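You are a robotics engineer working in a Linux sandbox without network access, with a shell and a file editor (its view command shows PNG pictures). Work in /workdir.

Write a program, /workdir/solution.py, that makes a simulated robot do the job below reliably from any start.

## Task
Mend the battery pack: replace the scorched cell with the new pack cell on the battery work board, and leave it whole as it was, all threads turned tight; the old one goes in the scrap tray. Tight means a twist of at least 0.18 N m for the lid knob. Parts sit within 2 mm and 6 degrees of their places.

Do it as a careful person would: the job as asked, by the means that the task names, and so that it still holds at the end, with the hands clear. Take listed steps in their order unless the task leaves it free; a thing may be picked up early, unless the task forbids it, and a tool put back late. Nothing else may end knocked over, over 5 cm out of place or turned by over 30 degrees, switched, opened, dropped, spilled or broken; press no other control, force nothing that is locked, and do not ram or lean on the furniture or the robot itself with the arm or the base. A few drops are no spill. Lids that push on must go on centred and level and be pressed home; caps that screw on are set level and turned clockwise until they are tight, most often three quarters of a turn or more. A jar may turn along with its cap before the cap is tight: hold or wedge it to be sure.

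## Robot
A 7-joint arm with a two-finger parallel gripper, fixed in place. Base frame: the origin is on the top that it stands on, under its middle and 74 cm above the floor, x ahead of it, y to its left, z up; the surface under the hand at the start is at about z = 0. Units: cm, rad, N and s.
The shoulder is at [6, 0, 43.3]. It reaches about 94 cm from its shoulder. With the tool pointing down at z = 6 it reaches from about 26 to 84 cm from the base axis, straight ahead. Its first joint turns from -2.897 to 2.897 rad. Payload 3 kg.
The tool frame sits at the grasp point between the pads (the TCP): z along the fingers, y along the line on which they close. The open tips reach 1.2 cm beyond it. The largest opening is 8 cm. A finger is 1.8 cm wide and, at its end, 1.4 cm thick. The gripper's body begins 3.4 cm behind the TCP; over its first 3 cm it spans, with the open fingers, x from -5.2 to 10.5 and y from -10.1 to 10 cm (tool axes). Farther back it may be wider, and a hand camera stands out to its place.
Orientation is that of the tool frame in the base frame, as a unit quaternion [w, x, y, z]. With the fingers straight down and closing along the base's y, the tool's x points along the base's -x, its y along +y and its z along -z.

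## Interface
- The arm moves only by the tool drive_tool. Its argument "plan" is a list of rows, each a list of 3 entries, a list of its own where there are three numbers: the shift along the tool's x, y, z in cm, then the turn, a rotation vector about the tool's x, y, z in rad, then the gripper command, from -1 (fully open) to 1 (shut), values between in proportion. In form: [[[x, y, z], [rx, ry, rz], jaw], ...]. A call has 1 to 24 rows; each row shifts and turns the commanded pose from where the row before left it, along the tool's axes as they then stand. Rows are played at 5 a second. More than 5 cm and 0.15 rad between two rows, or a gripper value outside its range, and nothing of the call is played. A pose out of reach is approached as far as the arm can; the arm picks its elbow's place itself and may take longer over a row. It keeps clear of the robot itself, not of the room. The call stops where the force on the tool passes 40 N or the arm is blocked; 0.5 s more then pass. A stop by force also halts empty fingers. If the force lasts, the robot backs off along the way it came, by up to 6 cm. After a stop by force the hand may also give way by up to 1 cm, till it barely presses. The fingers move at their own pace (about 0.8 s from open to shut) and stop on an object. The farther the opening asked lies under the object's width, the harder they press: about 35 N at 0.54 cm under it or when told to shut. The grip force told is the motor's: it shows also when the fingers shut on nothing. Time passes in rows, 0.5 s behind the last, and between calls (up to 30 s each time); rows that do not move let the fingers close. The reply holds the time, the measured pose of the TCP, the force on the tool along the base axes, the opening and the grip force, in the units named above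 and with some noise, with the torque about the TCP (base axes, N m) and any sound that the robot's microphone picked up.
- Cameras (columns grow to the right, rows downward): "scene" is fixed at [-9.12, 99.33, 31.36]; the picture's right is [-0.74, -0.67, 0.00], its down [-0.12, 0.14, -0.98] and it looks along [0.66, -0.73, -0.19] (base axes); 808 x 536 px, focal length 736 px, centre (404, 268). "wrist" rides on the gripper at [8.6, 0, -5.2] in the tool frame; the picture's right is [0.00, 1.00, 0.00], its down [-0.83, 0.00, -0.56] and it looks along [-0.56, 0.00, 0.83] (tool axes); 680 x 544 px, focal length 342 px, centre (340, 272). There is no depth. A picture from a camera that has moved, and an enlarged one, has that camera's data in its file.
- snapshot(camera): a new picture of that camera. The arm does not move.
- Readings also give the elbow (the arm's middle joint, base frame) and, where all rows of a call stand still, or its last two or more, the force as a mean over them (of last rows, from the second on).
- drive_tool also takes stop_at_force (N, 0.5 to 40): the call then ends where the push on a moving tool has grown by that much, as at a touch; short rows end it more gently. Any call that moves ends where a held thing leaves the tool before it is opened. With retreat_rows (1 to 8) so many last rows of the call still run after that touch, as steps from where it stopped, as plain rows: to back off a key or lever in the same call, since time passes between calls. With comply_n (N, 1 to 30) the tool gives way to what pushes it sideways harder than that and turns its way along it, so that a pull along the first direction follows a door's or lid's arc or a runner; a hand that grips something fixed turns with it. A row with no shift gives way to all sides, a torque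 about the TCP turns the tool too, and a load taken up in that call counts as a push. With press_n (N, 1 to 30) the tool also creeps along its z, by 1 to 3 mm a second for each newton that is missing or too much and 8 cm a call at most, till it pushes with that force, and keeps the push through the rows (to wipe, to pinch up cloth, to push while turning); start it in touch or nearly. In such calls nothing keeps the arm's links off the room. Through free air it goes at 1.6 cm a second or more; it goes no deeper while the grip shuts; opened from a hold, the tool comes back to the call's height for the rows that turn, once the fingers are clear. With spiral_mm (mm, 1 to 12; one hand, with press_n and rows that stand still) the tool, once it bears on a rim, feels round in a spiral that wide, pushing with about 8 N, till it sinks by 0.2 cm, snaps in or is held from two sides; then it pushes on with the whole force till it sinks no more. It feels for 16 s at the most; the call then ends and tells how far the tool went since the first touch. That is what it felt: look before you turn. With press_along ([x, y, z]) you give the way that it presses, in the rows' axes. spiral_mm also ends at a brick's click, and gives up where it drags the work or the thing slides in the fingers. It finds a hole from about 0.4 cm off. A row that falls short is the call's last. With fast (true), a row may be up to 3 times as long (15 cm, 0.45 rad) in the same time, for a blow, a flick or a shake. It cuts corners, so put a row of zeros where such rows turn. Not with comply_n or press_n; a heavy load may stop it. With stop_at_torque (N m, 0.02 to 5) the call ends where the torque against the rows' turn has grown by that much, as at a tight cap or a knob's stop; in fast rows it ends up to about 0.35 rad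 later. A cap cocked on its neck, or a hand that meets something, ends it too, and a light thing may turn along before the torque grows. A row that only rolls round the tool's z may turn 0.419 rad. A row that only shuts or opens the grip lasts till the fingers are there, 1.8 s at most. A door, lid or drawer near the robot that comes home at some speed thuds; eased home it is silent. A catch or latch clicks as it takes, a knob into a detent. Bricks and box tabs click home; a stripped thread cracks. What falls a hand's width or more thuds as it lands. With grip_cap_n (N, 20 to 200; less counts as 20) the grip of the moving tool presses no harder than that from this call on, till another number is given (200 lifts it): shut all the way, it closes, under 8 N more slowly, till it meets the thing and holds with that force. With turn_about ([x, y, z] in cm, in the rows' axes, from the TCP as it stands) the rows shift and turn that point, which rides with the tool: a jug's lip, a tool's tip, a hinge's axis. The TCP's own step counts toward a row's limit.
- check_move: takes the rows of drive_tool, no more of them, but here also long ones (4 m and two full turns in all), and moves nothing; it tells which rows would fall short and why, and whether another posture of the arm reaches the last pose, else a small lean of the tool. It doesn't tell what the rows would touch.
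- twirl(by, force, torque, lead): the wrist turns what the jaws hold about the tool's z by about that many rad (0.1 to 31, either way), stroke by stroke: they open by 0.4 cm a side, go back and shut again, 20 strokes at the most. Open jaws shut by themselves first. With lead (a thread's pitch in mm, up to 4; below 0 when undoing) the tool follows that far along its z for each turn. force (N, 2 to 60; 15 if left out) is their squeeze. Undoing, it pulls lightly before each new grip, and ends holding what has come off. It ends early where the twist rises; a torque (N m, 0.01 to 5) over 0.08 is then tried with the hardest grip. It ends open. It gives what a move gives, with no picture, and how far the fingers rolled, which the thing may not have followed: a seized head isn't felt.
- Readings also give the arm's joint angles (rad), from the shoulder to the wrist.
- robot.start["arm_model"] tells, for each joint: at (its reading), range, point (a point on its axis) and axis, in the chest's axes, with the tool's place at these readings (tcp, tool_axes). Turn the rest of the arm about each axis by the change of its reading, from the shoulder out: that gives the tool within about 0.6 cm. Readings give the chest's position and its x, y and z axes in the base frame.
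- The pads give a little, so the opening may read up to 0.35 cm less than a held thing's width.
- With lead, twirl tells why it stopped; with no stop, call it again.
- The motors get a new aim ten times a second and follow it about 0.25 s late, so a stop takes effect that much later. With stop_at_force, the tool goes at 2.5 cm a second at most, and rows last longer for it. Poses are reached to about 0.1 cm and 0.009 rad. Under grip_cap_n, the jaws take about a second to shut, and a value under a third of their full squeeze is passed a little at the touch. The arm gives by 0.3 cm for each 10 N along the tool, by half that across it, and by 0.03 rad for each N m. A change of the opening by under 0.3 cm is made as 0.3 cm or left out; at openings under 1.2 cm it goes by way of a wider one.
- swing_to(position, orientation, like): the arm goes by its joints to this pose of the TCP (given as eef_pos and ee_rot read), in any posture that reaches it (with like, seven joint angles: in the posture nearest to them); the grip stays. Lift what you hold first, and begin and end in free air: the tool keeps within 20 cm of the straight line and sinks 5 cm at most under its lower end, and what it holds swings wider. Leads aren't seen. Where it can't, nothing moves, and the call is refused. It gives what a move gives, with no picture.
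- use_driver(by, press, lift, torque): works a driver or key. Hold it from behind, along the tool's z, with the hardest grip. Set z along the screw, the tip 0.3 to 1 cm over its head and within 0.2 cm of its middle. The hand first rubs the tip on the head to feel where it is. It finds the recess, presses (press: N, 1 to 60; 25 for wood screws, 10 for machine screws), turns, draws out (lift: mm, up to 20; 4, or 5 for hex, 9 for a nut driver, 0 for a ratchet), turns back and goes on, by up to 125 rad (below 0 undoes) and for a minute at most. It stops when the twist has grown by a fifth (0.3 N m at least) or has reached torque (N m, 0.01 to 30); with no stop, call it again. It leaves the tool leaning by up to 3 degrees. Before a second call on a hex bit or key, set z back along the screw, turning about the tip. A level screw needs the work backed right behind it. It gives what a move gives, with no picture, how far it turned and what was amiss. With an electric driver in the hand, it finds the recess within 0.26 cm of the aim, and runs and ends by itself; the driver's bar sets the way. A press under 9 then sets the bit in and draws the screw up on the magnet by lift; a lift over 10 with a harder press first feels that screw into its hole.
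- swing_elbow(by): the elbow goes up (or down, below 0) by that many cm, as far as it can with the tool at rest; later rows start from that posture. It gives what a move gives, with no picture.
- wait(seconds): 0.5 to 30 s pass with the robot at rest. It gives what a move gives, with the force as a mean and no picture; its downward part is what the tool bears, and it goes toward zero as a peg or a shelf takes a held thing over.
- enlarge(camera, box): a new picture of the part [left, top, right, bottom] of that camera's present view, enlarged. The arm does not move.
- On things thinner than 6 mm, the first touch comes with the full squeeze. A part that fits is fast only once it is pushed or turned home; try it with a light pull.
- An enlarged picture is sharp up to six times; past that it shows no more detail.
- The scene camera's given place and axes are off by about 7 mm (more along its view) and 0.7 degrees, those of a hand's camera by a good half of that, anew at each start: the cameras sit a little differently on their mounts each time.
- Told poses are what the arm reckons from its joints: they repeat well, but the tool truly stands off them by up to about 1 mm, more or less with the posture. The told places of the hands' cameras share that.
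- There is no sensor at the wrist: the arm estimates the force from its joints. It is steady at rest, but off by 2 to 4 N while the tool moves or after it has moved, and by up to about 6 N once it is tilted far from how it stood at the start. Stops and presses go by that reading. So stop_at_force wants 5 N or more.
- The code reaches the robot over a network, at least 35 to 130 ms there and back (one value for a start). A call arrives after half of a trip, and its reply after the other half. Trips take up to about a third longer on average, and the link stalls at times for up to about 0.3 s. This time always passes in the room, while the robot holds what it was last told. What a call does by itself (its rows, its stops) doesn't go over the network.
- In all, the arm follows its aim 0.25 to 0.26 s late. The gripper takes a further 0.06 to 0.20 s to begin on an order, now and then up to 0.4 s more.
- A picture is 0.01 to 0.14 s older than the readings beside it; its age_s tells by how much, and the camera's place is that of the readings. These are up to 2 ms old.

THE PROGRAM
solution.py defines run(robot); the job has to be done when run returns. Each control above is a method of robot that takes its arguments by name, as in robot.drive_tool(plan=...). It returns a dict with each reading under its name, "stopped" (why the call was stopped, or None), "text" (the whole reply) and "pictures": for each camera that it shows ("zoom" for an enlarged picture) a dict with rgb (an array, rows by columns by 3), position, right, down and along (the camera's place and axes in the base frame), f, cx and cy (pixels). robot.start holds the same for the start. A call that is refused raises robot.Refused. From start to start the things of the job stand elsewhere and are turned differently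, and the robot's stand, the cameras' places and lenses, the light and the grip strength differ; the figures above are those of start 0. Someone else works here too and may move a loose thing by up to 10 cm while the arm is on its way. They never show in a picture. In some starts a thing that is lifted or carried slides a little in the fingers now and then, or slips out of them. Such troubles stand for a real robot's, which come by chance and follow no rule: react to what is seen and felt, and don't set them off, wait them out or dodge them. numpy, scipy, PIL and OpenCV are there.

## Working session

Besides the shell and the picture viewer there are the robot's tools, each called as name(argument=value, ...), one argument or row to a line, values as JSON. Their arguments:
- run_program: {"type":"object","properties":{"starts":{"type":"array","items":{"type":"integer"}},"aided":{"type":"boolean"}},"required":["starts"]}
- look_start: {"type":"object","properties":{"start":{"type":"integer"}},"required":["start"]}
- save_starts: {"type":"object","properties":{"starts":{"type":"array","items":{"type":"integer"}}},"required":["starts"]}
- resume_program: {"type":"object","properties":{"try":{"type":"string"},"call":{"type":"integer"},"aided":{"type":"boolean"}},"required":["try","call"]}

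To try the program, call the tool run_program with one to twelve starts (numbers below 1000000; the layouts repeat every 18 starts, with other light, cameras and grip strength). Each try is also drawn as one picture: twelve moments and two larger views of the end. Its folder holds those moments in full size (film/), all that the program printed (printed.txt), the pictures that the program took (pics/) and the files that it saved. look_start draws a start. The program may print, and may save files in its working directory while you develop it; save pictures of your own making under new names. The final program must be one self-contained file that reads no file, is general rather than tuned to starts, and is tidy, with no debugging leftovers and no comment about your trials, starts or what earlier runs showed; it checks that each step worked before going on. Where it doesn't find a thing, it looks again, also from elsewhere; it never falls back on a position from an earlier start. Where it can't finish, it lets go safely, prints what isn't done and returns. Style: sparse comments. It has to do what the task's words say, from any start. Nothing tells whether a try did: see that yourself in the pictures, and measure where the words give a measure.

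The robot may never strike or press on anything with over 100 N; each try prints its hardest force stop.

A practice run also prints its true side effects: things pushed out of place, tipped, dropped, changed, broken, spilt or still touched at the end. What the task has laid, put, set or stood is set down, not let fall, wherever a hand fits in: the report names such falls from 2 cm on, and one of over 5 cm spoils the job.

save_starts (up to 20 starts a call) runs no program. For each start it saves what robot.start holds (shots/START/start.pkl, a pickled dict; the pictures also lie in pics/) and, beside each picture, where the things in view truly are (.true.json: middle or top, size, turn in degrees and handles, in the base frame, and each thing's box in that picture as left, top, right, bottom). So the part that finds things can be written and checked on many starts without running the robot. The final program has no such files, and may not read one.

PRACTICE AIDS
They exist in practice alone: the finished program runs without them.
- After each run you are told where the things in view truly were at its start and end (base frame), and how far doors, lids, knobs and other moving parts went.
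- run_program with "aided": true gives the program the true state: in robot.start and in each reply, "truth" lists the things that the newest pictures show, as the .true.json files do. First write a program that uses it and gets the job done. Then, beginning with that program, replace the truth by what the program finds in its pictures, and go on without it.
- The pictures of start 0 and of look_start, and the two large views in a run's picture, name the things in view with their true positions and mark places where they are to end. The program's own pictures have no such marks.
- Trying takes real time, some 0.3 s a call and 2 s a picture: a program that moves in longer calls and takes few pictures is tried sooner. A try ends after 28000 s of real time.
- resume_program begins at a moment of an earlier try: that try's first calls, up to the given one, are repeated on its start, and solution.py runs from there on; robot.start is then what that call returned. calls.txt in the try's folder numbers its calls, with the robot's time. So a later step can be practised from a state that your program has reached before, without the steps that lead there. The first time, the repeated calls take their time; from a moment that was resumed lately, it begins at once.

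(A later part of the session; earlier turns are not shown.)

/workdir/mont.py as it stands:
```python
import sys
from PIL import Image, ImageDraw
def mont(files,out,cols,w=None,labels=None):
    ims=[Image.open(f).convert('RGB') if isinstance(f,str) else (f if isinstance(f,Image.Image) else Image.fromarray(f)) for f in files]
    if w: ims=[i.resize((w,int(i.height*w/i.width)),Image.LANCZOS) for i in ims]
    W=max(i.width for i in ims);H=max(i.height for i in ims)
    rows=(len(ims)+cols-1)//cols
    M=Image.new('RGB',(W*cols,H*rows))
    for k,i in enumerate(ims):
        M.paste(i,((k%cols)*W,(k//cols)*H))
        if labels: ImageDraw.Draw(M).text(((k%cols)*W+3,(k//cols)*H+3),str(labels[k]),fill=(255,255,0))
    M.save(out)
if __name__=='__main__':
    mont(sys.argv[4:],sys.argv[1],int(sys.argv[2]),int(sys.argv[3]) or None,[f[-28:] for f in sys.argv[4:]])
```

run_program(
  starts=[4,6,7,22,24,25],
  aided=true,
)

```text
start 4: the program ran to its end; ended at 272 s after 198 calls; force stops 0; side effects: none; picture: runs/007_start4/film.png
truly, at the start (base frame, cm): pack cell middle [61.2, 6.3, 5.4], turned 45.0 degrees; pack cell middle [62.7, 7.8, 5.4], turned 45.0 degrees; pack cell middle [64.2, 9.4, 5.4], turned 45.0 degrees; pack cell middle [66.3, -1.4, 3.3], turned -7.0 degrees; pack cell middle [67.2, 12.4, 5.4], turned 45.0 degrees; pack lid middle [64.2, 9.4, 9.6], turned 45.0 degrees; lid knob middle [59.4, 4.5, 11.4], turned 45.0 degrees; lid knob middle [69.0, 14.2, 11.4], turned 45.0 degrees; scorched cell middle [65.7, 10.9, 5.4], turned 45.0 degrees; scrap top [78.1, 24.4, 1.8], turned 45.0 degrees; grey work t-shirt middle [20.9, -39.6, 4.4], its own corners (two of the hem, then the upper outer ends) [[28.1, -45.7, 0.3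], [18.9, -40.2, 0.2], [35.7, -36.2, 1.2], [21.6, -48.7, 0.1]], the middle of its top edge [15.4, -29.6, 0.5], 12% lying open
truly, at the end (base frame, cm): pack cell middle [61.2, 6.3, 5.5], turned 45.0 degrees; pack cell middle [62.7, 7.8, 5.5], turned 45.0 degrees; pack cell middle [64.2, 9.3, 5.5], turned 46.0 degrees; pack cell middle [65.6, 10.8, 5.5], turned -96.0 degrees; pack cell middle [67.2, 12.3, 5.5], turned 45.0 degrees; pack lid middle [64.1, 9.3, 9.6], turned 45.0 degrees; lid knob middle [59.4, 4.5, 11.7], turned 166.0 degrees; lid knob middle [74.7, 14.0, 2.8], turned -86.0 degrees; scorched cell middle [76.7, 23.1, 5.1], turned 46.0 degrees; scrap top [78.1, 24.4, 1.8], turned 45.0 degrees; cell case middle [64.2, 9.3, 6.4], turned 45.0 degrees; battery work board middle [60.7, 12.9, 1.6], turned 45.0 degrees; battery pack leaflet middle [43.0, 26.8, 13.3], turned 46.0 degrees; scrap tray middle [78.1, 24.4, 2.5], turned 45.0 degrees
7 0.0 q7 -0.463 
#184 251.5 493 drive  [47.93, 7.21, 2.86] e[ 0.05 -0.   -0.05][ 3. -1. -6.] F [-0.7, -0.8, 1.3] Tz -0.02 g 3.7 0.0 q7 -0.349 
#185 252.5 496 drive  [47.91, 7.22, 2.86] e[ 0.03  0.01 -0.05][ 3. -1. -6.] F [-0.6, -0.8, 1.0] Tz -0.05 g 2.66 31.8 q7 -0.349 
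#187 253.9 500 drive  [47.81, 7.18, 14.93] e[-0.07 -0.03 -0.07][ 3. -1. -6.] F [-0.7, -1.6, 0.8] Tz -0.02 g 2.66 31.8 q7 -0.433 
#188 258.6 510 drive  [59.46, 4.51, 14.98] e[ 0.07 -0.05 -0.02][ 0.  0. -4.] F [-1.2, -1.2, 0.2] Tz -0.15 g 2.66 31.7 q7 -2.873 
#189 259.4 512 drive  [59.36, 4.53, 13.59] e[-0.03 -0.03 -0.01][ 0. -2. -6.] F [0.0, -1.3, 1.3] Tz -0.07 g 2.66 32.0 q7 -2.85 
   T [('lid knob', [59.4, 4.6, 12.9], 156.0, 0, [12.1, 13.6]), ('lid knob', [74.7, 14.0, 2.8], -86.0, 90, [0.9, 4.7]), ('cell case', [64.2, 9.3, 6.4], 45.0, 0, [1.4, 11.3])]
#191 260.8 517 drive {'stop_at_force': 6} [59.36, 4.5, 12.56] e[-0.03 -0.06  0.46][ 0. -2. -6.] F [-1.0, -0.9, 2.0] Tz 0.02 g 2.66 32.2 q7 -2.836 stopped in row 1: the force on the tool changed by as much as was asked; the commanded pose now lies on the row's line, as far along as the tool got
   T [('lid knob', [59.4, 4.6, 11.8], 156.0, 0, [11.1, 12.6]), ('lid knob', [74.7, 14.0, 2.8], -86.0, 90, [0.9, 4.7])]
#193 265.0 538 drive {'stop_at_torque': 0.25} [59.38, 4.47, 12.49] e[-0.01 -0.09  0.02][0. 3. 6.] F [-1.5, -1.7, 2.6] Tz -0.06 g 2.66 32.3 q7 1.642 
   T [('pack lid', [64.1, 9.3, 9.6], 45.0, 0, [8.5, 10.7]), ('lid knob', [59.4, 4.5, 11.8], -153.0, 0, [11.0, 12.5]), ('lid knob', [74.7, 14.0, 2.8], -86.0, 90, [0.9, 4.7]), ('cell case', [64.2, 9.3, 6.4], 45.0, 0, [1.4, 11.3])]
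#195 268.8 544 drive  [59.39, 4.57, 12.39] e[-0.    0.01 -0.08][ 1. -4.  4.] F [-0.3, -0.2, 1.6] Tz -0.21 g 3.65 0.0 q7 -2.836 
#196 270.6 547 drive {'stop_at_torque': 0.25} [59.44, 4.44, 12.5] e[ 0.05 -0.12  0.12][ 3.000e+00 -1.000e+00 -1.601e+03] F [-0.4, 0.7, 0.9] Tz -0.2 g 2.69 31.9 q7 -2.204 stopped in row 4: the torque grew by the amount asked; the commanded pose is now the measured one
   T [('pack lid', [64.1, 9.3, 9.6], 45.0, 0, [8.5, 10.7]), ('lid knob', [59.4, 4.5, 11.7], 166.0, 0, [11.0, 12.5]), ('lid knob', [74.7, 14.0, 2.8], -86.0, 90, [0.9, 4.7]), ('cell case', [64.2, 9.3, 6.4], 45.0, 0, [1.4, 11.3])]
#198 271.6 549 drive  [59.43, 4.44, 12.49] e[-0.01  0.   -0.01][-0. -0.  2.] F [-0.9, 0.4, 0.7] Tz -0.19 g 4.01 0.0 q7 -2.206 
#199 272.4 550 drive  [59.38, 4.51, 16.5] e[-0.06  0.07 -0.  ][-1. -4.  2.] F [-1.4, -0.7, 0.2] Tz -0.16 g 4.01 0.0 q7 -2.262

start 6: the program ran to its end; ended at 308 s after 212 calls; force stops 0; side effects: none; picture: runs/007_start6/film.png
truly, at the start (base frame, cm): pack cell middle [50.6, 16.9, 5.4], turned 45.0 degrees; pack cell middle [52.1, 18.4, 5.4], turned 45.0 degrees; pack cell middle [53.6, 19.9, 5.4], turned 45.0 degrees; pack cell middle [54.5, 30.3, 4.7], turned -109.0 degrees; pack cell middle [56.6, 23.0, 5.4], turned 45.0 degrees; pack lid middle [53.6, 19.9, 9.6], turned 45.0 degrees; lid knob middle [48.8, 15.1, 11.4], turned 45.0 degrees; lid knob middle [58.4, 24.7, 11.4], turned 45.0 degrees; scorched cell middle [55.1, 21.5, 5.4], turned 45.0 degrees; scrap top [67.5, 35.0, 1.8], turned 45.0 degrees; battery pack leaflet middle [34.1, 40.1, 13.3], turned 40.0 degrees; battery work board middle [50.1, 23.5, 1.6], turned 45.0 degrees; cell case middle [53.6, 19.9, 6.4], turned 45.0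 degrees
truly, at the end (base frame, cm): pack cell middle [50.5, 16.9, 5.5], turned 45.0 degrees; pack cell middle [52.1, 18.4, 5.5], turned 45.0 degrees; pack cell middle [53.6, 19.9, 5.5], turned 45.0 degrees; pack cell middle [55.1, 21.5, 5.5], turned -29.0 degrees; pack cell middle [56.6, 22.9, 5.5], turned 45.0 degrees; pack lid middle [53.6, 19.9, 9.6], turned 45.0 degrees; lid knob middle [48.8, 15.1, 11.5], turned 42.0 degrees; lid knob middle [58.4, 24.7, 11.5], turned 151.0 degrees; scorched cell middle [66.0, 33.6, 5.1], turned 46.0 degrees; scrap top [67.5, 35.0, 1.8], turned 45.0 degrees; cell case middle [53.6, 19.9, 6.4], turned 45.0 degrees; battery work board middle [50.1, 23.5, 1.6], turned 45.0 degrees; battery pack leaflet middle [34.1, 40.1, 13.3], turned 40.0 degrees; scrap tray middle [67.5, 35.0, 2.5], turned 45.0 degrees
the tool changed by as much as was asked; the commanded pose now lies on the row's line, as far along as the tool got
   T [('lid knob', [48.8, 15.1, 11.8], 146.0, 0, [11.1, 12.6]), ('lid knob', [58.4, 24.7, 11.5], 151.0, 0, [10.8, 12.3])]
#201 282.3 618 drive {'stop_at_torque': 0.25} [48.74, 15.06, 12.52] e[-0.05 -0.03 -0.03][0. 0. 4.] F [3.2, -3.2, -1.2] Tz -0.04 g 2.68 32.8 q7 1.709 
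   T [('pack lid', [53.6, 20.0, 9.6], 45.0, 0, [8.5, 10.7]), ('lid knob', [48.7, 15.1, 11.8], -163.0, 0, [11.0, 12.5]), ('lid knob', [58.3, 24.7, 11.5], 151.0, 0, [10.8, 12.3]), ('cell case', [53.5, 19.9, 6.4], 45.0, 0, [1.4, 11.3])]
#203 286.3 623 drive  [48.78, 15.05, 12.62] e[-0.01 -0.04  0.07][0. 0. 4.] F [2.1, -2.3, -0.9] Tz 0.06 g 3.69 0.0 q7 -2.698 
#204 290.1 639 drive {'stop_at_torque': 0.25} [48.77, 15.05, 12.45] e[-0.02 -0.04 -0.01][ 3. -0. -5.] F [1.2, 0.0, -3.2] Tz -0.04 g 2.65 32.9 q7 1.719 
   T [('pack lid', [53.6, 19.9, 9.6], 45.0, 0, [8.5, 10.7]), ('lid knob', [48.8, 15.1, 11.7], -113.0, 0, [10.9, 12.4]), ('lid knob', [58.4, 24.7, 11.5], 151.0, 0, [10.8, 12.3]), ('cell case', [53.6, 19.9, 6.4], 45.0, 0, [1.4, 11.3])]
#206 293.9 647 drive  [48.81, 15.1, 12.49] e[0.02 0.01 0.03][2. 1. 5.] F [-0.1, 1.9, -0.5] Tz 0.08 g 3.74 0.1 q7 -2.691 
#207 297.6 662 drive {'stop_at_torque': 0.25} [48.77, 15.15, 12.36] e[-0.02  0.06 -0.01][-1.  2. -6.] F [0.7, 0.7, -1.2] Tz -0.08 g 2.7 33.3 q7 1.737 
   T [('pack lid', [53.6, 19.9, 9.6], 45.0, 0, [8.5, 10.7]), ('lid knob', [48.8, 15.1, 11.6], -62.0, 0, [10.8, 12.3]), ('lid knob', [58.4, 24.7, 11.5], 151.0, 0, [10.8, 12.3]), ('cell case', [53.6, 19.9, 6.4], 45.0, 0, [1.4, 11.3])]
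#209 301.4 668 drive  [48.81, 15.16, 12.4] e[0.02 0.07 0.03][6. 4. 5.] F [3.3, 0.8, -0.7] Tz -0.04 g 3.72 0.0 q7 -2.691 
#210 306.4 686 drive {'stop_at_torque': 0.25} [48.78, 15.12, 12.29] e[-0.01  0.03  0.01][  5.  -1. 948.] F [1.1, -1.9, -0.3] Tz -0.06 g 2.68 33.2 q7 0.986 stopped in row 14: the torque grew by the amount asked; the commanded pose is now the measured one
   T [('pack lid', [53.6, 19.9, 9.6], 45.0, 0, [8.5, 10.7]), ('lid knob', [48.8, 15.1, 11.5], 42.0, 0, [10.8, 12.3]), ('lid knob', [58.4, 24.7, 11.5], 151.0, 0, [10.8, 12.3]), ('cell case', [53.6, 19.9, 6.4], 45.0, 0, [1.4, 11.3])]
#212 307.4 690 drive  [48.79, 15.12, 12.29] e[0.01 0.   0.  ][ 0. -0.  8.] F [2.0, -1.7, -0.3] Tz -0.03 g 3.98 0.1 q7 0.979 
#213 308.1 691 drive  [48.74, 15.05, 16.31] e[-0.04 -0.07  0.02][ 4.  0. 11.] F [3.6, -1.8, -1.1] Tz -0.05 g 3.98 0.1 q7 0.993

start 7: the program crashed; ended at 183 s after 116 calls; force stops 1, the hardest at 40 N; side effects: none; picture: runs/007_start7/film.png
truly, at the start (base frame, cm): pack cell middle [50.5, 16.9, 5.4], turned 45.0 degrees; pack cell middle [52.1, 18.4, 5.4], turned 45.0 degrees; pack cell middle [53.6, 20.0, 5.4], turned 45.0 degrees; pack cell middle [56.8, 9.4, 3.3], turned -125.0 degrees; pack cell middle [56.6, 23.0, 5.4], turned 45.0 degrees; pack lid middle [53.6, 20.0, 9.6], turned 45.0 degrees; lid knob middle [48.8, 15.1, 11.4], turned 45.0 degrees; lid knob middle [58.4, 24.8, 11.4], turned 45.0 degrees; scorched cell middle [55.1, 21.5, 5.4], turned 45.0 degrees; scrap top [67.5, 35.0, 1.8], turned 45.0 degrees; battery pack leaflet middle [33.2, 39.7, 13.3], turned 50.0 degrees
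truly, at the end (base frame, cm): pack cell middle [50.6, 16.9, 5.5], turned 45.0 degrees; pack cell middle [52.1, 18.5, 5.5], turned 46.0 degrees; pack cell middle [53.6, 20.0, 5.5], turned 46.0 degrees; pack cell middle [59.0, 11.3, 0.9], turned -136.0 degrees; pack cell middle [56.6, 23.0, 5.5], turned 45.0 degrees; contact board middle [49.4, -6.8, 0.8], turned 45.0 degrees; pack lid middle [44.8, -2.3, 1.1], turned 46.0 degrees; lid knob middle [37.1, 17.9, 2.2], turned -31.0 degrees; lid knob middle [40.2, 14.9, 2.2], turned -29.0 degrees; scorched cell middle [66.0, 33.6, 5.1], turned 51.0 degrees; scrap top [67.5, 35.0, 1.8], turned 45.0 degrees; cell case middle [53.6, 20.0, 6.4], turned 45.0 degrees; battery work board middle [50.1, 23.5, 1.6], turned 45.0 degrees; scrap tray middle [67.5, 35.0, 2.5], turned 45.0 degrees; battery pack leaflet middle [33.2, 39.7, 13.3], turned 50.0 degrees
.1 q7 -0.094 
#100 168.3 360 drive {'stop_at_force': 5} [66.07, 33.63, 7.85] e[-0.01  0.04  0.85][-0. -0. -1.] F [-0.2, 0.8, 1.8] Tz 0.11 g 1.73 35.6 q7 -0.094 stopped in row 1: the force on the tool changed by as much as was asked; the commanded pose now lies on the row's line, as far along as the tool got
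#101 169.3 363 drive  [66.07, 33.63, 7.84] e[-0.01  0.04 -0.01][-0. -0. -1.] F [-0.2, 0.6, 1.6] Tz 0.11 g 3.53 0.1 q7 -0.094 
#102 170.5 364 drive  [65.98, 33.64, 18.03] e[-0.11  0.05  0.03][ 3. -1. -1.] F [-0.4, 0.6, -0.2] Tz -0.03 g 3.53 0.0 q7 -0.115 
   T [('scorched cell', [66.0, 33.6, 5.1], 51.0, 0, [1.8, 8.3])]
#104 172.2 367 drive  [55.12, 21.57, 14.06] e[0.02 0.07 0.06][ 3. -3. -1.] F [0.2, 0.2, -0.1] Tz -0.11 g 3.53 0.1 q7 -0.152 
#106 173.3 369 drive  [60.7, 27.22, 14.0] e[-0.06  0.06 -0.  ][-2.  3. -1.] F [0.3, -0.3, -0.3] Tz -0.02 g 3.53 0.0 q7 -0.129 
#109 176.4 372 drive  [56.81, 9.4, 17.02] e[ 0.01 -0.    0.02][3. 1. 4.] F [-0.2, 0.0, -0.2] Tz -0.04 g 3.53 0.2 q7 -1.792 
#111 177.7 374 drive  [56.83, 9.48, 9.51] e[ 0.03  0.08 -0.04][ 2. -1. -1.] F [-0.2, -1.1, -0.4] Tz -0.12 g 3.53 0.1 q7 -1.672 
#113 178.8 376 drive  [56.83, 9.48, 6.2] e[0.03 0.08 0.05][ 2. -1. -1.] F [-0.8, 0.1, -0.1] Tz -0.14 g 3.53 0.1 q7 -1.628 
#114 179.9 379 drive  [56.82, 9.48, 6.21] e[0.02 0.08 0.06][ 2. -1. -1.] F [-0.7, 0.1, 0.0] Tz -0.14 g 1.72 34.9 q7 -1.628 
#116 181.4 383 drive  [56.73, 9.47, 19.06] e[-0.07  0.07  0.06][ 2. -1. -1.] F [-0.4, 0.1, -0.9] Tz -0.08 g 1.72 34.9 q7 -1.824 
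#117 183.3 387 drive  [55.84, 16.46, 19.05] e[ 0.74 -5.04  0.05][  1.   2. 664.] F [0.7, -1.1, -0.3] Tz -0.06 g 0.0 25.0 q7 -0.874 heard: thud | stopped in row 7: the held thing left the tool; the commanded pose is now the measured one
Traceback (most recent call last):
  File "solution.py", line 120, in run
    a.go(N+[0,0,19]); a.go(S+[0,0,19],ty); a.go(S+[0,0,15.3]); a.goto_meas(ps); r=a.snap(tag='new over'); show(r,'cell')
                      ~~~~^^^^^^^^^^^^^^^
  File "solution.py", line 55, in go
    if np.linalg.norm(s.p-p)>1 and 'stop_at_force' not in k and 'press_n' not in k: s.save(); raise RuntimeError('short')
                                                                                              ^^^^^^^^^^^^^^^^^^^^^^^^^^^
RuntimeError: short

start 22: the program crashed; ended at 248 s after 181 calls; force stops 3, the hardest at 40 N; side effects: bp knob is still touched; picture: runs/007_start22/film.png
truly, at the start (base frame, cm): pack cell middle [61.2, 6.3, 5.4], turned 45.0 degrees; pack cell middle [62.7, 7.8, 5.4], turned 45.0 degrees; pack cell middle [64.2, 9.3, 5.4], turned 45.0 degrees; pack cell middle [66.3, -1.4, 3.3], turned -7.0 degrees; pack cell middle [67.2, 12.4, 5.4], turned 45.0 degrees; pack lid middle [64.2, 9.3, 9.6], turned 45.0 degrees; lid knob middle [59.4, 4.5, 11.4], turned 45.0 degrees; lid knob middle [69.0, 14.1, 11.4], turned 45.0 degrees; scorched cell middle [65.7, 10.8, 5.4], turned 45.0 degrees; scrap top [78.1, 24.4, 1.8], turned 45.0 degrees; battery pack leaflet middle [43.0, 26.8, 13.3], turned 46.0 degrees
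truly, at the end (base frame, cm): pack cell middle [61.2, 6.3, 5.5], turned 45.0 degrees; pack cell middle [62.7, 7.8, 5.5], turned 45.0 degrees; pack cell middle [64.2, 9.3, 5.5], turned 45.0 degrees; pack cell middle [65.8, 10.8, 5.5], turned -96.0 degrees; pack cell middle [67.3, 12.3, 5.5], turned 45.0 degrees; pack lid middle [64.3, 9.3, 9.6], turned 45.0 degrees; lid knob middle [48.1, 7.3, 2.2], turned -9.0 degrees; lid knob middle [50.8, 4.3, 2.1], turned -25.0 degrees; scorched cell middle [76.7, 23.0, 5.1], turned 45.0 degrees; scrap top [78.1, 24.4, 1.8], turned 45.0 degrees; battery work board middle [60.7, 12.9, 1.6], turned 45.0 degrees; cell case middle [64.2, 9.3, 6.4], turned 45.0 degrees; battery pack leaflet middle [43.0, 26.8, 13.3], turned 46.0 degrees; scrap tray middle [78.1, 24.4, 2.5], turned 45.0 degrees
ot
   T [('lid knob', [48.1, 7.3, 2.2], -9.0, 0, [1.4, 2.9]), ('lid knob', [50.8, 4.4, 2.2], -24.0, 0, [1.4, 2.9])]
#174 233.2 475 drive {'stop_at_torque': 0.25} [68.96, 14.11, 12.46] e[-0.13 -0.03  0.  ][  3.  -4. -12.] F [0.8, -1.0, 1.6] Tz -0.02 g 0.0 0.1 q7 1.761 
   T [('pack lid', [64.3, 9.2, 9.6], 45.0, 0, [8.5, 10.7]), ('lid knob', [48.1, 7.3, 2.2], -9.0, 0, [1.4, 2.9]), ('lid knob', [50.8, 4.4, 2.2], -24.0, 0, [1.4, 2.9]), ('cell case', [64.2, 9.3, 6.4], 45.0, 0, [1.4, 11.3])]
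#176 237.3 480 drive  [68.98, 14.08, 12.44] e[-0.11 -0.06 -0.02][ 2. -2.  2.] F [0.3, 0.3, 0.6] Tz 0.06 g 3.7 0.1 q7 -2.939 
#177 240.8 488 drive {'stop_at_torque': 0.25} [69.05, 14.05, 12.47] e[-0.04 -0.09  0.1 ][  1.  -5. 765.] F [-0.3, -1.3, 3.7] Tz -0.11 g 0.0 30.9 q7 1.087 stopped in row 14: the held thing left the tool; the commanded pose is now the measured one
   T [('pack lid', [64.3, 9.3, 9.6], 45.0, 0, [8.5, 10.7]), ('lid knob', [48.1, 7.3, 2.2], -9.0, 0, [1.4, 2.9]), ('lid knob', [50.8, 4.4, 2.2], -24.0, 0, [1.4, 2.9]), ('cell case', [64.2, 9.3, 6.4], 45.0, 0, [1.4, 11.3])]
#179 242.2 490 drive  [69.05, 14.04, 12.47] e[ 0.   -0.01  0.  ][ 0.  0. -3.] F [0.7, 0.1, 2.0] Tz -0.13 g 3.99 0.2 q7 1.091 
#180 242.9 491 drive  [68.97, 14.1, 16.4] e[-0.08  0.05 -0.07][ 2. -3. -3.] F [1.8, -0.2, 0.4] Tz 0.01 g 3.99 0.0 q7 1.103 
#181 246.5 494 drive  [47.87, 7.19, 15.97] e[-0.03 -0.03 -0.03][3. 2. 3.] F [-0.4, -0.8, 0.9] Tz 0.0 g 3.7 0.0 q7 -0.529 
#182 248.2 496 drive  [47.94, 7.22, 4.1] e[ 0.04 -0.01  1.23][-1. -4.  3.] F [-1.1, -1.4, 3.9] Tz -0.15 g 3.7 0.0 q7 -0.449 stopped in row 5: the force on the tool passed its limit at 40 N (the readings are from after the stop); the commanded pose is now the measured one
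Traceback (most recent call last):
  File "solution.py", line 130, in run
    a.go(p1*[1,1,0]+[0,0,16],ty,j=jaw(3.8)); a.go(p1+[0,0,-.1],step=3); a.grip(1); a.snap(tag='knob reheld')
                                             ~~~~^^^^^^^^^^^^^^^^^^^^^
  File "solution.py", line 55, in go
    if np.linalg.norm(s.p-p)>1 and 'stop_at_force' not in k and 'press_n' not in k: s.save(); raise RuntimeError('short')
                                                                                              ^^^^^^^^^^^^^^^^^^^^^^^^^^^
RuntimeError: short

start 24: the program crashed; ended at 303 s after 190 calls; force stops 3, the hardest at 40 N; side effects: bp knob is still touched; picture: runs/007_start24/film.png
truly, at the start (base frame, cm): pack cell middle [50.5, 16.9, 5.4], turned 45.0 degrees; pack cell middle [52.1, 18.4, 5.4], turned 45.0 degrees; pack cell middle [53.6, 20.0, 5.4], turned 45.0 degrees; pack cell middle [54.5, 30.4, 4.7], turned -109.0 degrees; pack cell middle [56.6, 23.0, 5.4], turned 45.0 degrees; pack lid middle [53.6, 20.0, 9.6], turned 45.0 degrees; lid knob middle [48.8, 15.1, 11.4], turned 45.0 degrees; lid knob middle [58.4, 24.8, 11.4], turned 45.0 degrees; scorched cell middle [55.1, 21.5, 5.4], turned 45.0 degrees; scrap top [67.5, 35.0, 1.8], turned 45.0 degrees
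truly, at the end (base frame, cm): pack cell middle [50.6, 16.9, 5.5], turned 45.0 degrees; pack cell middle [52.1, 18.5, 5.5], turned 45.0 degrees; pack cell middle [53.6, 20.0, 5.5], turned 45.0 degrees; pack cell middle [55.2, 21.5, 5.5], turned -22.0 degrees; pack cell middle [56.7, 23.0, 5.5], turned 45.0 degrees; pack lid middle [53.6, 19.9, 9.6], turned 45.0 degrees; lid knob middle [37.3, 17.8, 2.2], turned -21.0 degrees; lid knob middle [40.3, 15.0, 2.1], turned -28.0 degrees; scorched cell middle [66.0, 33.7, 5.1], turned 46.0 degrees; scrap top [67.5, 35.0, 1.8], turned 45.0 degrees; battery work board middle [50.1, 23.5, 1.6], turned 45.0 degrees; cell case middle [53.6, 20.0, 6.4], turned 45.0 degrees; battery pack leaflet middle [34.0, 40.1, 13.3], turned 40.0 degrees; scrap tray middle [67.5, 35.0, 2.5], turned 45.0 degrees; gearbox work board middle [53.4, 20.2, -34.8], turned 45.0 degrees
  0.01 -0.05][-1. -3.  5.] F [0.3, 0.8, 0.6] Tz 0.09 g 3.7 0.2 q7 -2.829 
#182 280.1 598 drive {'stop_at_torque': 0.25} [58.46, 24.77, 11.94] e[ 0.05 -0.   -0.02][ 2. -2. -1.] F [0.7, 0.1, 0.6] Tz 0.11 g 0.49 37.9 q7 1.747 
   T [('pack lid', [53.7, 19.9, 9.6], 45.0, 0, [8.5, 10.7]), ('lid knob', [37.3, 17.8, 2.2], -21.0, 0, [1.4, 2.9]), ('lid knob', [40.3, 15.1, 2.2], -28.0, 0, [1.4, 2.9]), ('cell case', [53.6, 20.0, 6.4], 45.0, 0, [1.4, 11.3])]
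#184 284.1 607 drive  [58.46, 24.81, 11.91] e[ 0.05  0.04 -0.05][-3.  3.  5.] F [0.6, -1.3, -0.8] Tz 0.04 g 3.7 0.1 q7 -2.833 
#185 290.3 629 drive {'stop_at_torque': 0.25} [58.44, 24.76, 11.88] e[ 0.03 -0.01  0.01][ 2. -2. -4.] F [0.7, -0.2, 0.4] Tz -0.05 g 0.49 38.3 q7 1.745 
   T [('pack lid', [53.7, 19.9, 9.6], 45.0, 0, [8.5, 10.7]), ('lid knob', [37.3, 17.8, 2.2], -21.0, 0, [1.4, 2.9]), ('lid knob', [40.3, 15.1, 2.2], -28.0, 0, [1.4, 2.9]), ('cell case', [53.6, 20.0, 6.4], 45.0, 0, [1.4, 11.3])]
#187 294.4 650 drive  [58.44, 24.8, 11.88] e[0.03 0.03 0.01][-5.  2.  5.] F [1.0, -0.3, 0.7] Tz 0.06 g 3.7 0.1 q7 -2.831 
#188 295.6 652 drive  [58.44, 24.76, 11.86] e[ 0.03 -0.01 -0.01][-2.  1.  1.] F [0.8, -0.9, 0.2] Tz 0.11 g 3.99 0.1 q7 -2.829 
#189 296.4 653 drive  [58.4, 24.73, 15.82] e[-0.01 -0.04 -0.05][-2.  1.  1.] F [1.5, -0.1, -0.3] Tz 0.09 g 3.99 0.0 q7 -2.866 
#190 301.6 658 drive  [37.32, 17.71, 15.99] e[ 0.03 -0.03 -0.01][ 4. -3. -6.] F [0.9, -0.8, -0.6] Tz 0.11 g 3.7 0.2 q7 -0.045 
#191 303.4 660 drive  [37.43, 17.83, 4.05] e[0.14 0.09 1.12][-1. -3.  1.] F [0.5, -1.0, 2.3] Tz 0.07 g 3.7 0.1 q7 0.188 stopped in row 5: the force on the tool passed its limit at 40 N (the readings are from after the stop); the commanded pose is now the measured one
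Traceback (most recent call last):
  File "solution.py", line 130, in run
    a.go(p1*[1,1,0]+[0,0,16],ty,j=jaw(3.8)); a.go(p1+[0,0,-.1],step=3); a.grip(1); a.snap(tag='knob reheld')
                                             ~~~~^^^^^^^^^^^^^^^^^^^^^
  File "solution.py", line 55, in go
    if np.linalg.norm(s.p-p)>1 and 'stop_at_force' not in k and 'press_n' not in k: s.save(); raise RuntimeError('short')
                                                                                              ^^^^^^^^^^^^^^^^^^^^^^^^^^^
RuntimeError: short

start 25: the program ran to its end; ended at 322 s after 213 calls; force stops 0; side effects: none; picture: runs/007_start25/film.png
truly, at the start (base frame, cm): pack cell middle [50.5, 16.9, 5.4], turned 45.0 degrees; pack cell middle [52.1, 18.4, 5.4], turned 45.0 degrees; pack cell middle [53.6, 20.0, 5.4], turned 45.0 degrees; pack cell middle [56.8, 9.4, 3.3], turned -125.0 degrees; pack cell middle [56.6, 23.0, 5.4], turned 45.0 degrees; pack lid middle [53.6, 20.0, 9.6], turned 45.0 degrees; lid knob middle [48.8, 15.1, 11.4], turned 45.0 degrees; lid knob middle [58.4, 24.8, 11.4], turned 45.0 degrees; scorched cell middle [55.1, 21.5, 5.4], turned 45.0 degrees; scrap top [67.5, 35.0, 1.8], turned 45.0 degrees
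truly, at the end (base frame, cm): pack cell middle [50.6, 16.9, 5.4], turned 45.0 degrees; pack cell middle [52.1, 18.4, 5.5], turned 46.0 degrees; pack cell middle [53.6, 20.0, 5.5], turned 47.0 degrees; pack cell middle [55.1, 21.5, 5.5], turned 151.0 degrees; pack cell middle [56.6, 23.0, 5.5], turned 48.0 degrees; pack lid middle [53.6, 19.9, 9.7], turned 45.0 degrees; lid knob middle [48.8, 15.1, 11.4], turned 3.0 degrees; lid knob middle [58.4, 24.8, 11.8], turned 119.0 degrees; scorched cell middle [66.0, 33.7, 5.1], turned 45.0 degrees; scrap top [67.5, 35.0, 1.8], turned 45.0 degrees; cell case middle [53.6, 20.0, 6.4], turned 45.0 degrees; battery work board middle [50.1, 23.5, 1.6], turned 45.0 degrees; battery pack leaflet middle [33.2, 39.7, 13.3], turned 50.0 degrees; scrap tray middle [67.5, 35.0, 2.5], turned 45.0 degrees
 11.8], 119.0, 0, [11.0, 12.6]), ('cell case', [53.7, 20.0, 6.4], 45.0, 0, [1.4, 11.4])]
#201 291.1 617 drive  [48.78, 15.12, 12.74] e[-0.03 -0.01  0.05][-5. -3.  9.] F [3.6, -1.2, -1.2] Tz 0.11 g 3.71 0.1 q7 -2.656 
#202 294.9 631 drive {'stop_at_torque': 0.25} [48.81, 15.12, 12.58] e[ 0.   -0.01 -0.02][  2.   7. -12.] F [-0.3, -2.9, -0.6] Tz 0.1 g 2.69 28.8 q7 1.798 
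   T [('pack lid', [53.7, 20.0, 9.7], 45.0, 0, [8.5, 10.8]), ('lid knob', [48.9, 15.2, 11.7], -13.0, 0, [10.9, 12.5]), ('lid knob', [58.5, 24.9, 11.8], 119.0, 0, [11.0, 12.6]), ('cell case', [53.6, 20.0, 6.4], 45.0, 0, [1.4, 11.4])]
#204 298.8 640 drive  [48.84, 15.16, 12.63] e[0.03 0.03 0.03][-2.  2.  7.] F [1.3, -2.7, -0.6] Tz 0.04 g 3.7 0.0 q7 -2.662 
#205 303.9 662 drive {'stop_at_torque': 0.25} [48.78, 15.09, 12.48] e[-0.03 -0.04 -0.03][-1.  5. -3.] F [-1.3, -0.6, -1.4] Tz 0.14 g 2.65 28.8 q7 1.817 
   T [('pack lid', [53.6, 19.9, 9.6], 45.0, 0, [8.5, 10.8]), ('lid knob', [48.9, 15.1, 11.6], 38.0, 0, [10.8, 12.3]), ('lid knob', [58.4, 24.8, 11.8], 119.0, 0, [11.0, 12.6]), ('cell case', [53.6, 20.0, 6.4], 46.0, 0, [1.4, 11.4])]
#207 307.8 670 drive  [48.84, 15.18, 12.57] e[0.03 0.05 0.06][-3. -5.  4.] F [1.9, -2.1, -0.4] Tz -0.01 g 3.75 0.1 q7 -2.651 
#208 312.8 687 drive {'stop_at_torque': 0.25} [48.81, 15.15, 12.42] e[0.   0.02 0.  ][-1.  5. -0.] F [-1.1, -1.8, 0.5] Tz -0.1 g 2.72 29.3 q7 1.805 
   T [('pack lid', [53.6, 19.9, 9.7], 46.0, 1, [8.5, 11.0]), ('lid knob', [48.9, 15.1, 11.5], 89.0, 0, [10.7, 12.3]), ('lid knob', [58.4, 24.8, 11.8], 119.0, 0, [11.0, 12.6]), ('cell case', [53.6, 20.0, 6.4], 46.0, 0, [1.4, 11.4])]
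#210 317.5 694 drive  [48.77, 15.17, 12.43] e[-0.04  0.04  0.01][-1. -2. -4.] F [-0.1, -0.6, -1.0] Tz 0.11 g 3.71 0.1 q7 -2.642 
#211 319.6 699 drive {'stop_at_torque': 0.25} [48.8, 15.14, 12.38] e[-0.01  0.01  0.05][ 1.000e+00  0.000e+00 -2.474e+03] F [3.3, -2.6, -0.6] Tz 0.03 g 2.72 29.2 q7 -1.241 stopped in row 7: the torque grew by the amount asked; the commanded pose is now the measured one
   T [('pack lid', [53.6, 19.9, 9.7], 45.0, 2, [8.4, 11.1]), ('lid knob', [48.8, 15.1, 11.4], 3.0, 0, [10.6, 12.2]), ('lid knob', [58.4, 24.8, 11.8], 119.0, 0, [11.0, 12.5]), ('cell case', [53.6, 20.0, 6.4], 45.0, 0, [1.4, 11.3])]
#213 320.7 702 drive  [48.78, 15.26, 12.36] e[-0.02  0.12 -0.02][0. 0. 0.] F [2.2, -3.1, 0.4] Tz 0.15 g 4.02 0.0 q7 -1.237 
#214 321.8 703 drive  [48.76, 15.21, 16.33] e[-0.04  0.07 -0.05][0. 0. 0.] F [2.8, -1.5, -0.1] Tz 0.07 g 4.02 0.1 q7 -1.351
```

```bash
cd /workdir; cat > pr.py <<'E'
import sys,re
L=[]
for l in open(sys.argv[1]):
    l=l.rstrip()
    l=re.sub(r"stopped in row (\d+): the force on the tool changed.*",r'STOPF\1',l)
    l=re.sub(r"stopped in row (\d+): the torque grew.*",r'STOPT\1',l)
    l=re.sub(r"; the commanded.*|drive +|'|stop_at_|lid |pack |\(|\)",'',l)
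    l=re.sub(r" +",' ',l).replace(', ',' ')
    L.append(l)
a,b=int(sys.argv[2]),int(sys.argv[3]); cur=0
for l in L:
    m=re.match(r'#(\d+)',l)
    if m: cur=int(m.group(1))
    if a<=cur<=b: print(l[:int(sys.argv[4]) if len(sys.argv)>4 else 200])
E
python3 pr.py runs/007_start4/printed.txt 163 182; echo; python3 pr.py runs/007_start25/printed.txt 165 184; echo;  python3 pr.py runs/007_start6/printed.txt 70 165 | grep -B1 -A1 "STOP" | cut -c1-190
```

```text
#163 222.2 435 [64.14 9.32 15.99] e[-0.07 -0.03 -0.01][ 1. -2. 4.] F [-0.3 -1.7 1.1] Tz -0.07 g 5.59 0.0 q7 -0.475
 T [lid [64.1 9.3 9.6] 45.0 0 [8.5 10.7] knob [47.8 7.2 2.2] 2.0 0 [1.4 2.9] knob [50.8 4.3 2.2] -19.0 0 [1.4 2.9] cell case [64.2 9.3 6.4] 45.0 0 [1.4 11.3]]
#165 223.6 438 [50.75 4.22 16.07] e[-0.04 -0.1 0.07][ 0. -6. 4.] F [1.0 -0.4 0.2] Tz -0.06 g 3.79 0.0 q7 -0.531
#166 225.1 439 [50.76 4.15 4.14] e[-0.03 -0.17 0.15][1. 3. 1.] F [-1.3 -3.4 6.8] Tz 0.12 g 3.79 0.1 q7 -0.426
#167 226.1 441 [50.78 4.2 4.01] e[-0.01 -0.12 0.02][1. 3. 4.] F [-0.2 -0.6 2.6] Tz 0.02 g 2.62 31.8 q7 -0.426
#169 227.3 445 [50.72 4.23 15.0] e[-0.07 -0.09 0. ][0. 4. 4.] F [0.2 -1.1 -0.5] Tz -0.22 g 2.62 32.1 q7 -0.511
#170 232.2 452 [69.0 14.11 14.97] e[-0.01 -0.06 -0.03][-3. 5. 8.] F [-2.0 -0.4 0.9] Tz 0.12 g 0.0 24.7 q7 -2.955 stopped in row 22: the held thing left the tool
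#171 233.0 453 [69.05 14.17 13.62] e[ 0.04 -0. 0.02][-3. 5. -2.] F [-0.8 0.2 3.0] Tz 0.0 g 0.0 25.0 q7 -2.946
#172 233.7 454 [69.02 14.21 13.62] e[0.04 0.03 0.02][-3. 5. -2.] F [-0.6 -0.5 2.9] Tz -0.03 g 0.0 24.1 q7 -2.944
 T [knob [47.8 7.2 2.2] 2.0 0 [1.4 2.9] knob [68.1 13.9 11.5] 126.0 4 [10.6 12.4] cell case [64.2 9.3 6.4] 45.0 0 [1.4 11.3]]
#174 234.8 457 {force: 6} [69.04 14.2 13.57] e[0.06 0.02 1.47][-3. 5. -2.] F [-1.2 -0.8 2.5] Tz -0.05 g 0.0 24.6 q7 -2.944 STOPF1
 T [knob [47.8 7.2 2.2] 2.0 0 [1.4 2.9] knob [68.0 13.8 11.6] 126.0 0 [10.8 12.3]]
#176 239.1 471 {torque: 0.25} [69.04 14.18 13.57] e[0.06 0. 0.09][ 4. 5. -5.] F [-0.8 -1.2 3.2] Tz -0.09 g 0.0 25.0 q7 1.768
 T [lid [64.1 9.3 9.6] 45.0 0 [8.5 10.7] knob [47.8 7.2 2.2] 2.0 0 [1.4 2.9] knob [68.8 12.9 11.5] -176.0 0 [10.8 12.3] cell case [64.2 9.3 6.4] 45.0 0 [1.4 11.3]]
#178 243.1 482 [68.98 14.13 13.49] e[ 0. -0.05 0.01][-2. -5. 6.] F [-1.0 -0.5 0.4] Tz -0.1 g 3.7 0.0 q7 -2.95 heard: thud
#179 246.0 485 {torque: 0.25} [68.98 14.18 13.44] e[0. 0. 0.05][-0.000e+00 -1.000e+00 -3.097e+03] F [0.2 -1.0 1.1] Tz -0.16 g 0.0 24.8 q7 -0.983 STOPT8
 T [lid [64.2 9.3 9.6] 45.0 0 [8.5 10.7] knob [47.8 7.2 2.2] 2.0 0 [1.4 2.9] knob [74.7 14.0 2.8] -86.0 90 [0.9 4.7] cell case [64.2 9.3 6.4] 45.0 0 [1.4 11.3]]
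#181 247.2 487 [69.01 14.09 13.43] e[ 0.03 -0.09 -0.01][0. 0. 0.] F [0.3 -0.4 1.0] Tz -0.18 g 4.01 0.1 q7 -0.983
#182 248.0 488 [69.0 14.06 17.4] e[ 0.02 -0.12 -0.04][0. 0. 0.] F [0.0 -0.4 1.6] Tz -0.19 g 4.01 0.0 q7 -0.998

#165 230.9 486 [40.1 14.76 15.02] e[-0.02 -0.14 0.02][-5. 2. 4.] F [2.7 -3.1 -0.7] Tz 0.06 g 2.62 28.9 q7 0.08
#166 236.1 494 [58.37 24.76 14.92] e[-0.04 -0.01 -0.08][-3. 1. 2.] F [1.4 -3.3 -0.8] Tz 0.04 g 2.62 29.3 q7 -2.761
#167 236.9 495 [58.34 24.74 13.86] e[-0.07 -0.03 0.26][-3. 1. 0.] F [2.0 -1.4 7.7] Tz 0.19 g 2.62 29.2 q7 -2.749
#168 237.7 497 [58.43 24.79 13.84] e[-0.03 -0.01 0.24][-5. 2. 0.] F [-0.6 -3.1 7.6] Tz 0.08 g 2.62 29.1 q7 -2.751
 T [knob [37.4 17.8 2.2] -21.0 0 [1.4 2.9] knob [58.2 24.5 12.0] 145.0 0 [11.3 12.8] cell case [53.6 19.9 6.4] 45.0 0 [1.4 11.3]]
#170 238.8 502 {force: 6} [58.44 24.78 13.83] e[-0.02 -0.02 1.73][-5. 2. 0.] F [2.3 -1.7 2.0] Tz 0.05 g 2.62 28.7 q7 -2.752 STOPF1
 T [knob [37.4 17.8 2.2] -21.0 0 [1.4 2.9] knob [58.3 24.5 12.0] 145.0 0 [11.3 12.8]]
#172 242.3 516 {torque: 0.25} [58.43 24.82 13.75] e[-0.03 0.02 0.01][-1. 1. 17.] F [1.9 -3.1 1.2] Tz 0.0 g 2.62 28.8 q7 1.932
 T [lid [53.6 20.0 9.6] 45.0 0 [8.5 10.7] knob [37.4 17.8 2.2] -21.0 0 [1.4 2.9] knob [58.5 24.8 12.1] -162.0 2 [11.3 12.9] cell case [53.6 20.0 6.4] 45.0 0 [1.4 11.3]]
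#174 246.2 522 [58.39 24.81 13.75] e[-0.07 0.01 0.01][-3. 1. 13.] F [1.3 -1.3 0.7] Tz 0.08 g 3.72 0.0 q7 -2.784
#175 248.7 528 {torque: 0.25} [58.43 24.76 13.76] e[-0.03 -0.04 0.11][ -0. 4. -2908.] F [2.7 -2.0 0.2] Tz 0.09 g 0.0 21.5 q7 -0.934 stopped in row 7: the held thing left the tool
 T [lid [53.6 20.0 9.6] 45.0 0 [8.5 10.7] knob [37.4 17.8 2.2] -21.0 0 [1.4 2.9] knob [58.5 24.7 11.8] 120.0 0 [11.0 12.5] cell case [53.6 20.0 6.4] 45.0 0 [1.4 11.3]]
#177 250.0 531 [58.44 24.77 13.75] e[ 0.01 0.01 -0.01][ 0. -0. 2.] F [2.8 -1.9 0.1] Tz 0.09 g 4.0 0.1 q7 -0.935
#178 250.8 532 [58.43 24.75 17.75] e[ 0. -0.01 -0.01][3. 1. 2.] F [1.3 -0.2 0.9] Tz 0.05 g 4.0 0.0 q7 -0.977
#179 253.0 534 [37.33 17.7 16.06] e[-0.03 -0.02 0.06][ 4. 2. -8.] F [2.4 -3.1 -0.5] Tz 0.11 g 3.7 0.0 q7 0.049
#180 254.6 535 [37.4 17.69 2.93] e[ 0.04 -0.03 -0.03][-4. 1. -6.] F [0.9 -0.8 -0.2] Tz 0.09 g 3.7 0.1 q7 0.454
#181 255.6 536 [37.4 17.67 3.02] e[ 0.04 -0.05 0.06][-4. 1. 3.] F [2.3 -1.9 -0.4] Tz 0.19 g 2.7 29.4 q7 0.447
#183 257.2 541 [37.38 17.72 15.02] e[0.02 0. 0.02][-3. 1. -1.] F [3.1 -1.7 0.1] Tz 0.05 g 2.7 29.8 q7 0.152
#184 262.2 550 [48.83 15.15 15.01] e[ 0.04 -0. 0.01][-2. -0. -6.] F [2.5 0.0 -0.5] Tz 0.11 g 2.7 29.5 q7 -2.681

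#70 131.3 297 [44.84 -2.4 2.41] e[ 0.08 -0.03 -0.09][2. 1. 8.] F [2.7 0.2 -2.5] Tz -0.04 g 3.59 32.9 q7 -0.475
#71 132.7 300 {force: 5} [44.89 -2.38 1.41] e[ 0.13 -0.01 0.71][2. 1. 8.] F [2.2 -0.2 1.2] Tz -0.14 g 3.59 32.9 q7 -0.473 STOPF1
#72 133.6 301 [44.89 -2.38 1.4] e[ 0.13 -0.01 -0.01][2. 1. 8.] F [3.1 -0.8 -2.4] Tz -0.06 g 5.59 0.0 q7 -0.475
--
#83 145.1 321 [49.47 -7.0 2.54] e[ 0.11 -0.03 -0.06][-1. 2. 5.] F [2.9 -0.7 -0.5] Tz 0.08 g 1.51 34.2 q7 -0.569
#84 146.4 324 {force: 5} [49.48 -6.98 1.59] e[ 0.12 -0.01 0.79][-1. 2. 5.] F [2.2 0.1 -1.8] Tz 0.09 g 1.51 33.0 q7 -0.567 STOPF1
#85 147.6 325 [49.47 -6.98 1.58] e[ 0.11 -0.01 -0.01][-1. 2. 5.] F [1.9 -0.1 -1.6] Tz 0.08 g 3.61 0.0 q7 -0.567
--
#99 161.2 352 [66.02 33.69 8.98] e[-0.07 0.1 -0.02][0. 0. 5.] F [2.8 -2.1 -0.9] Tz 0.11 g 1.74 33.3 q7 -0.054
#100 162.6 356 {force: 5} [65.98 33.63 7.9] e[-0.11 0.04 0.9 ][-1. 2. 5.] F [3.0 0.2 -1.0] Tz -0.02 g 1.74 32.7 q7 -0.054 STOPF1
#101 163.7 357 [65.98 33.63 7.89] e[-0.11 0.04 -0.01][-1. 2. 5.] F [3.2 0.4 -1.5] Tz -0.02 g 3.54 0.0 q7 -0.054
--
 T [cell [50.6 16.8 5.5] 45.0 0 [2.2 8.7] cell [52.1 18.4 5.5] 45.0 0 [2.2 8.7] cell [53.6 19.9 5.5] 46.0 0 [2.2 8.7] cell [55.0 21.4 12.3] -19.0 1 [9.1 15.6] cell [56.6 22.9 5.5] 45.0 0 [2.
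#124 184.6 398 {force: 7} [54.99 21.44 12.15] e[-0.03 0.05 4.25][-3. 1. 7.] F [0.8 0.8 -1.2] Tz 0.07 g 1.74 33.4 q7 -0.131 STOPF2
 T [cell [50.6 16.8 5.5] 45.0 0 [2.2 8.7] cell [52.1 18.4 5.5] 45.0 0 [2.2 8.7] cell [53.6 19.9 5.5] 46.0 0 [2.2 8.7] cell [54.9 21.4 9.2] -20.0 1 [6.0 12.5] cell [56.6 22.9 5.5] 45.0 0 [2.2
--
 T [contact board [53.5 19.8 12.4] 45.0 0 [11.7 13.2] cell case [53.6 19.9 6.4] 45.0 0 [1.4 11.3]]
#143 201.6 434 {force: 7} [53.54 19.89 10.31] e[-0.05 0.03 0.49][-2. -1. 7.] F [1.3 -1.7 -1.9] Tz 0.0 g 1.51 33.2 q7 -0.134 STOPF1
 T [contact board [53.6 19.9 9.5] 45.0 0 [8.7 10.2] cell case [53.6 19.9 6.4] 45.0 0 [1.4 11.3]]
--
 T [lid [53.5 19.8 12.9] 45.0 0 [11.8 14.0] knob [37.1 17.7 2.2] -22.0 0 [1.4 2.9] knob [40.2 14.7 2.2] -30.0 0 [1.4 2.9] cell case [53.6 19.9 6.4] 45.0 0 [1.4 11.3]]
#161 218.1 465 {force: 7} [53.53 19.95 9.83] e[-0.06 0.04 0.42][-2. -1. 7.] F [3.6 1.4 0.3] Tz -0.02 g 3.59 32.8 q7 -0.129 STOPF1
 T [lid [53.5 19.9 9.6] 45.0 0 [8.5 10.7] knob [37.1 17.7 2.2] -22.0 0 [1.4 2.9] knob [40.2 14.7 2.2] -30.0 0 [1.4 2.9] cell case [53.6 19.9 6.4] 45.0 0 [1.4 11.3]]
```

```bash
cd /workdir; python3 -c "
import pickle
from mont import mont
L=pickle.load(open('runs/007_start6/log.pkl','rb'))
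print([(i,l['tag']) for i,l in enumerate(L)])
want=['contact held','contact up','cells','old up','empty','new held','new over','contact over']
S=[l for l in L if l['tag'] in want]
S=S[:12]
mont([l['pic']['rgb'] for l in S],'v/a.png',4,500,[l['tag'] for l in S])
S=[l for l in L if l['tag']=='hand']
mont([l['pic']['rgb'] for l in S],'v/b.png',2,700)"
```

```text
[(0, 'top'), (1, 'cal'), (2, 'hand'), (3, 'cal'), (4, 'hand'), (5, 'cal'), (6, 'hand'), (7, 'cal'), (8, 'hand'), (9, 'knob'), (10, 'knob up'), (11, 'knob down'), (12, 'parked'), (13, 'knob'), (14, 'knob up'), (15, 'knob down'), (16, 'parked'), (17, 'lid'), (18, 'lid held'), (19, 'lid up'), (20, 'lid parked'), (21, 'contact'), (22, 'contact held'), (23, 'contact up'), (24, 'contact parked'), (25, 'cells'), (26, ''), (27, 'old held'), (28, 'old up'), (29, 'scrap'), (30, 'empty'), (31, 'empty'), (32, 'empty'), (33, 'new'), (34, 'new'), (35, 'new held'), (36, 'new over'), (37, 'new in'), (38, 'cells'), (39, 'contact again'), (40, 'contact reheld'), (41, 'contact over'), (42, 'contact in'), (43, 'contact on'), (44, 'lid again'), (45, 'lid reheld'), (46, 'lid over'), (47, 'lid in'), (48, 'lid on'), (49, 'knob reheld'), (50, 'knob over'), (51, 'knob on'), (52, 'turn'), (53, 'turn'), (54, 'turn'), (55, 'turn'), (56, 'knob reheld'), (57, 'knob over'), (58, 'knob on'), (59, 'turn'), (60, 'turn'), (61, 'turn'), (62, 'turn')]
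```

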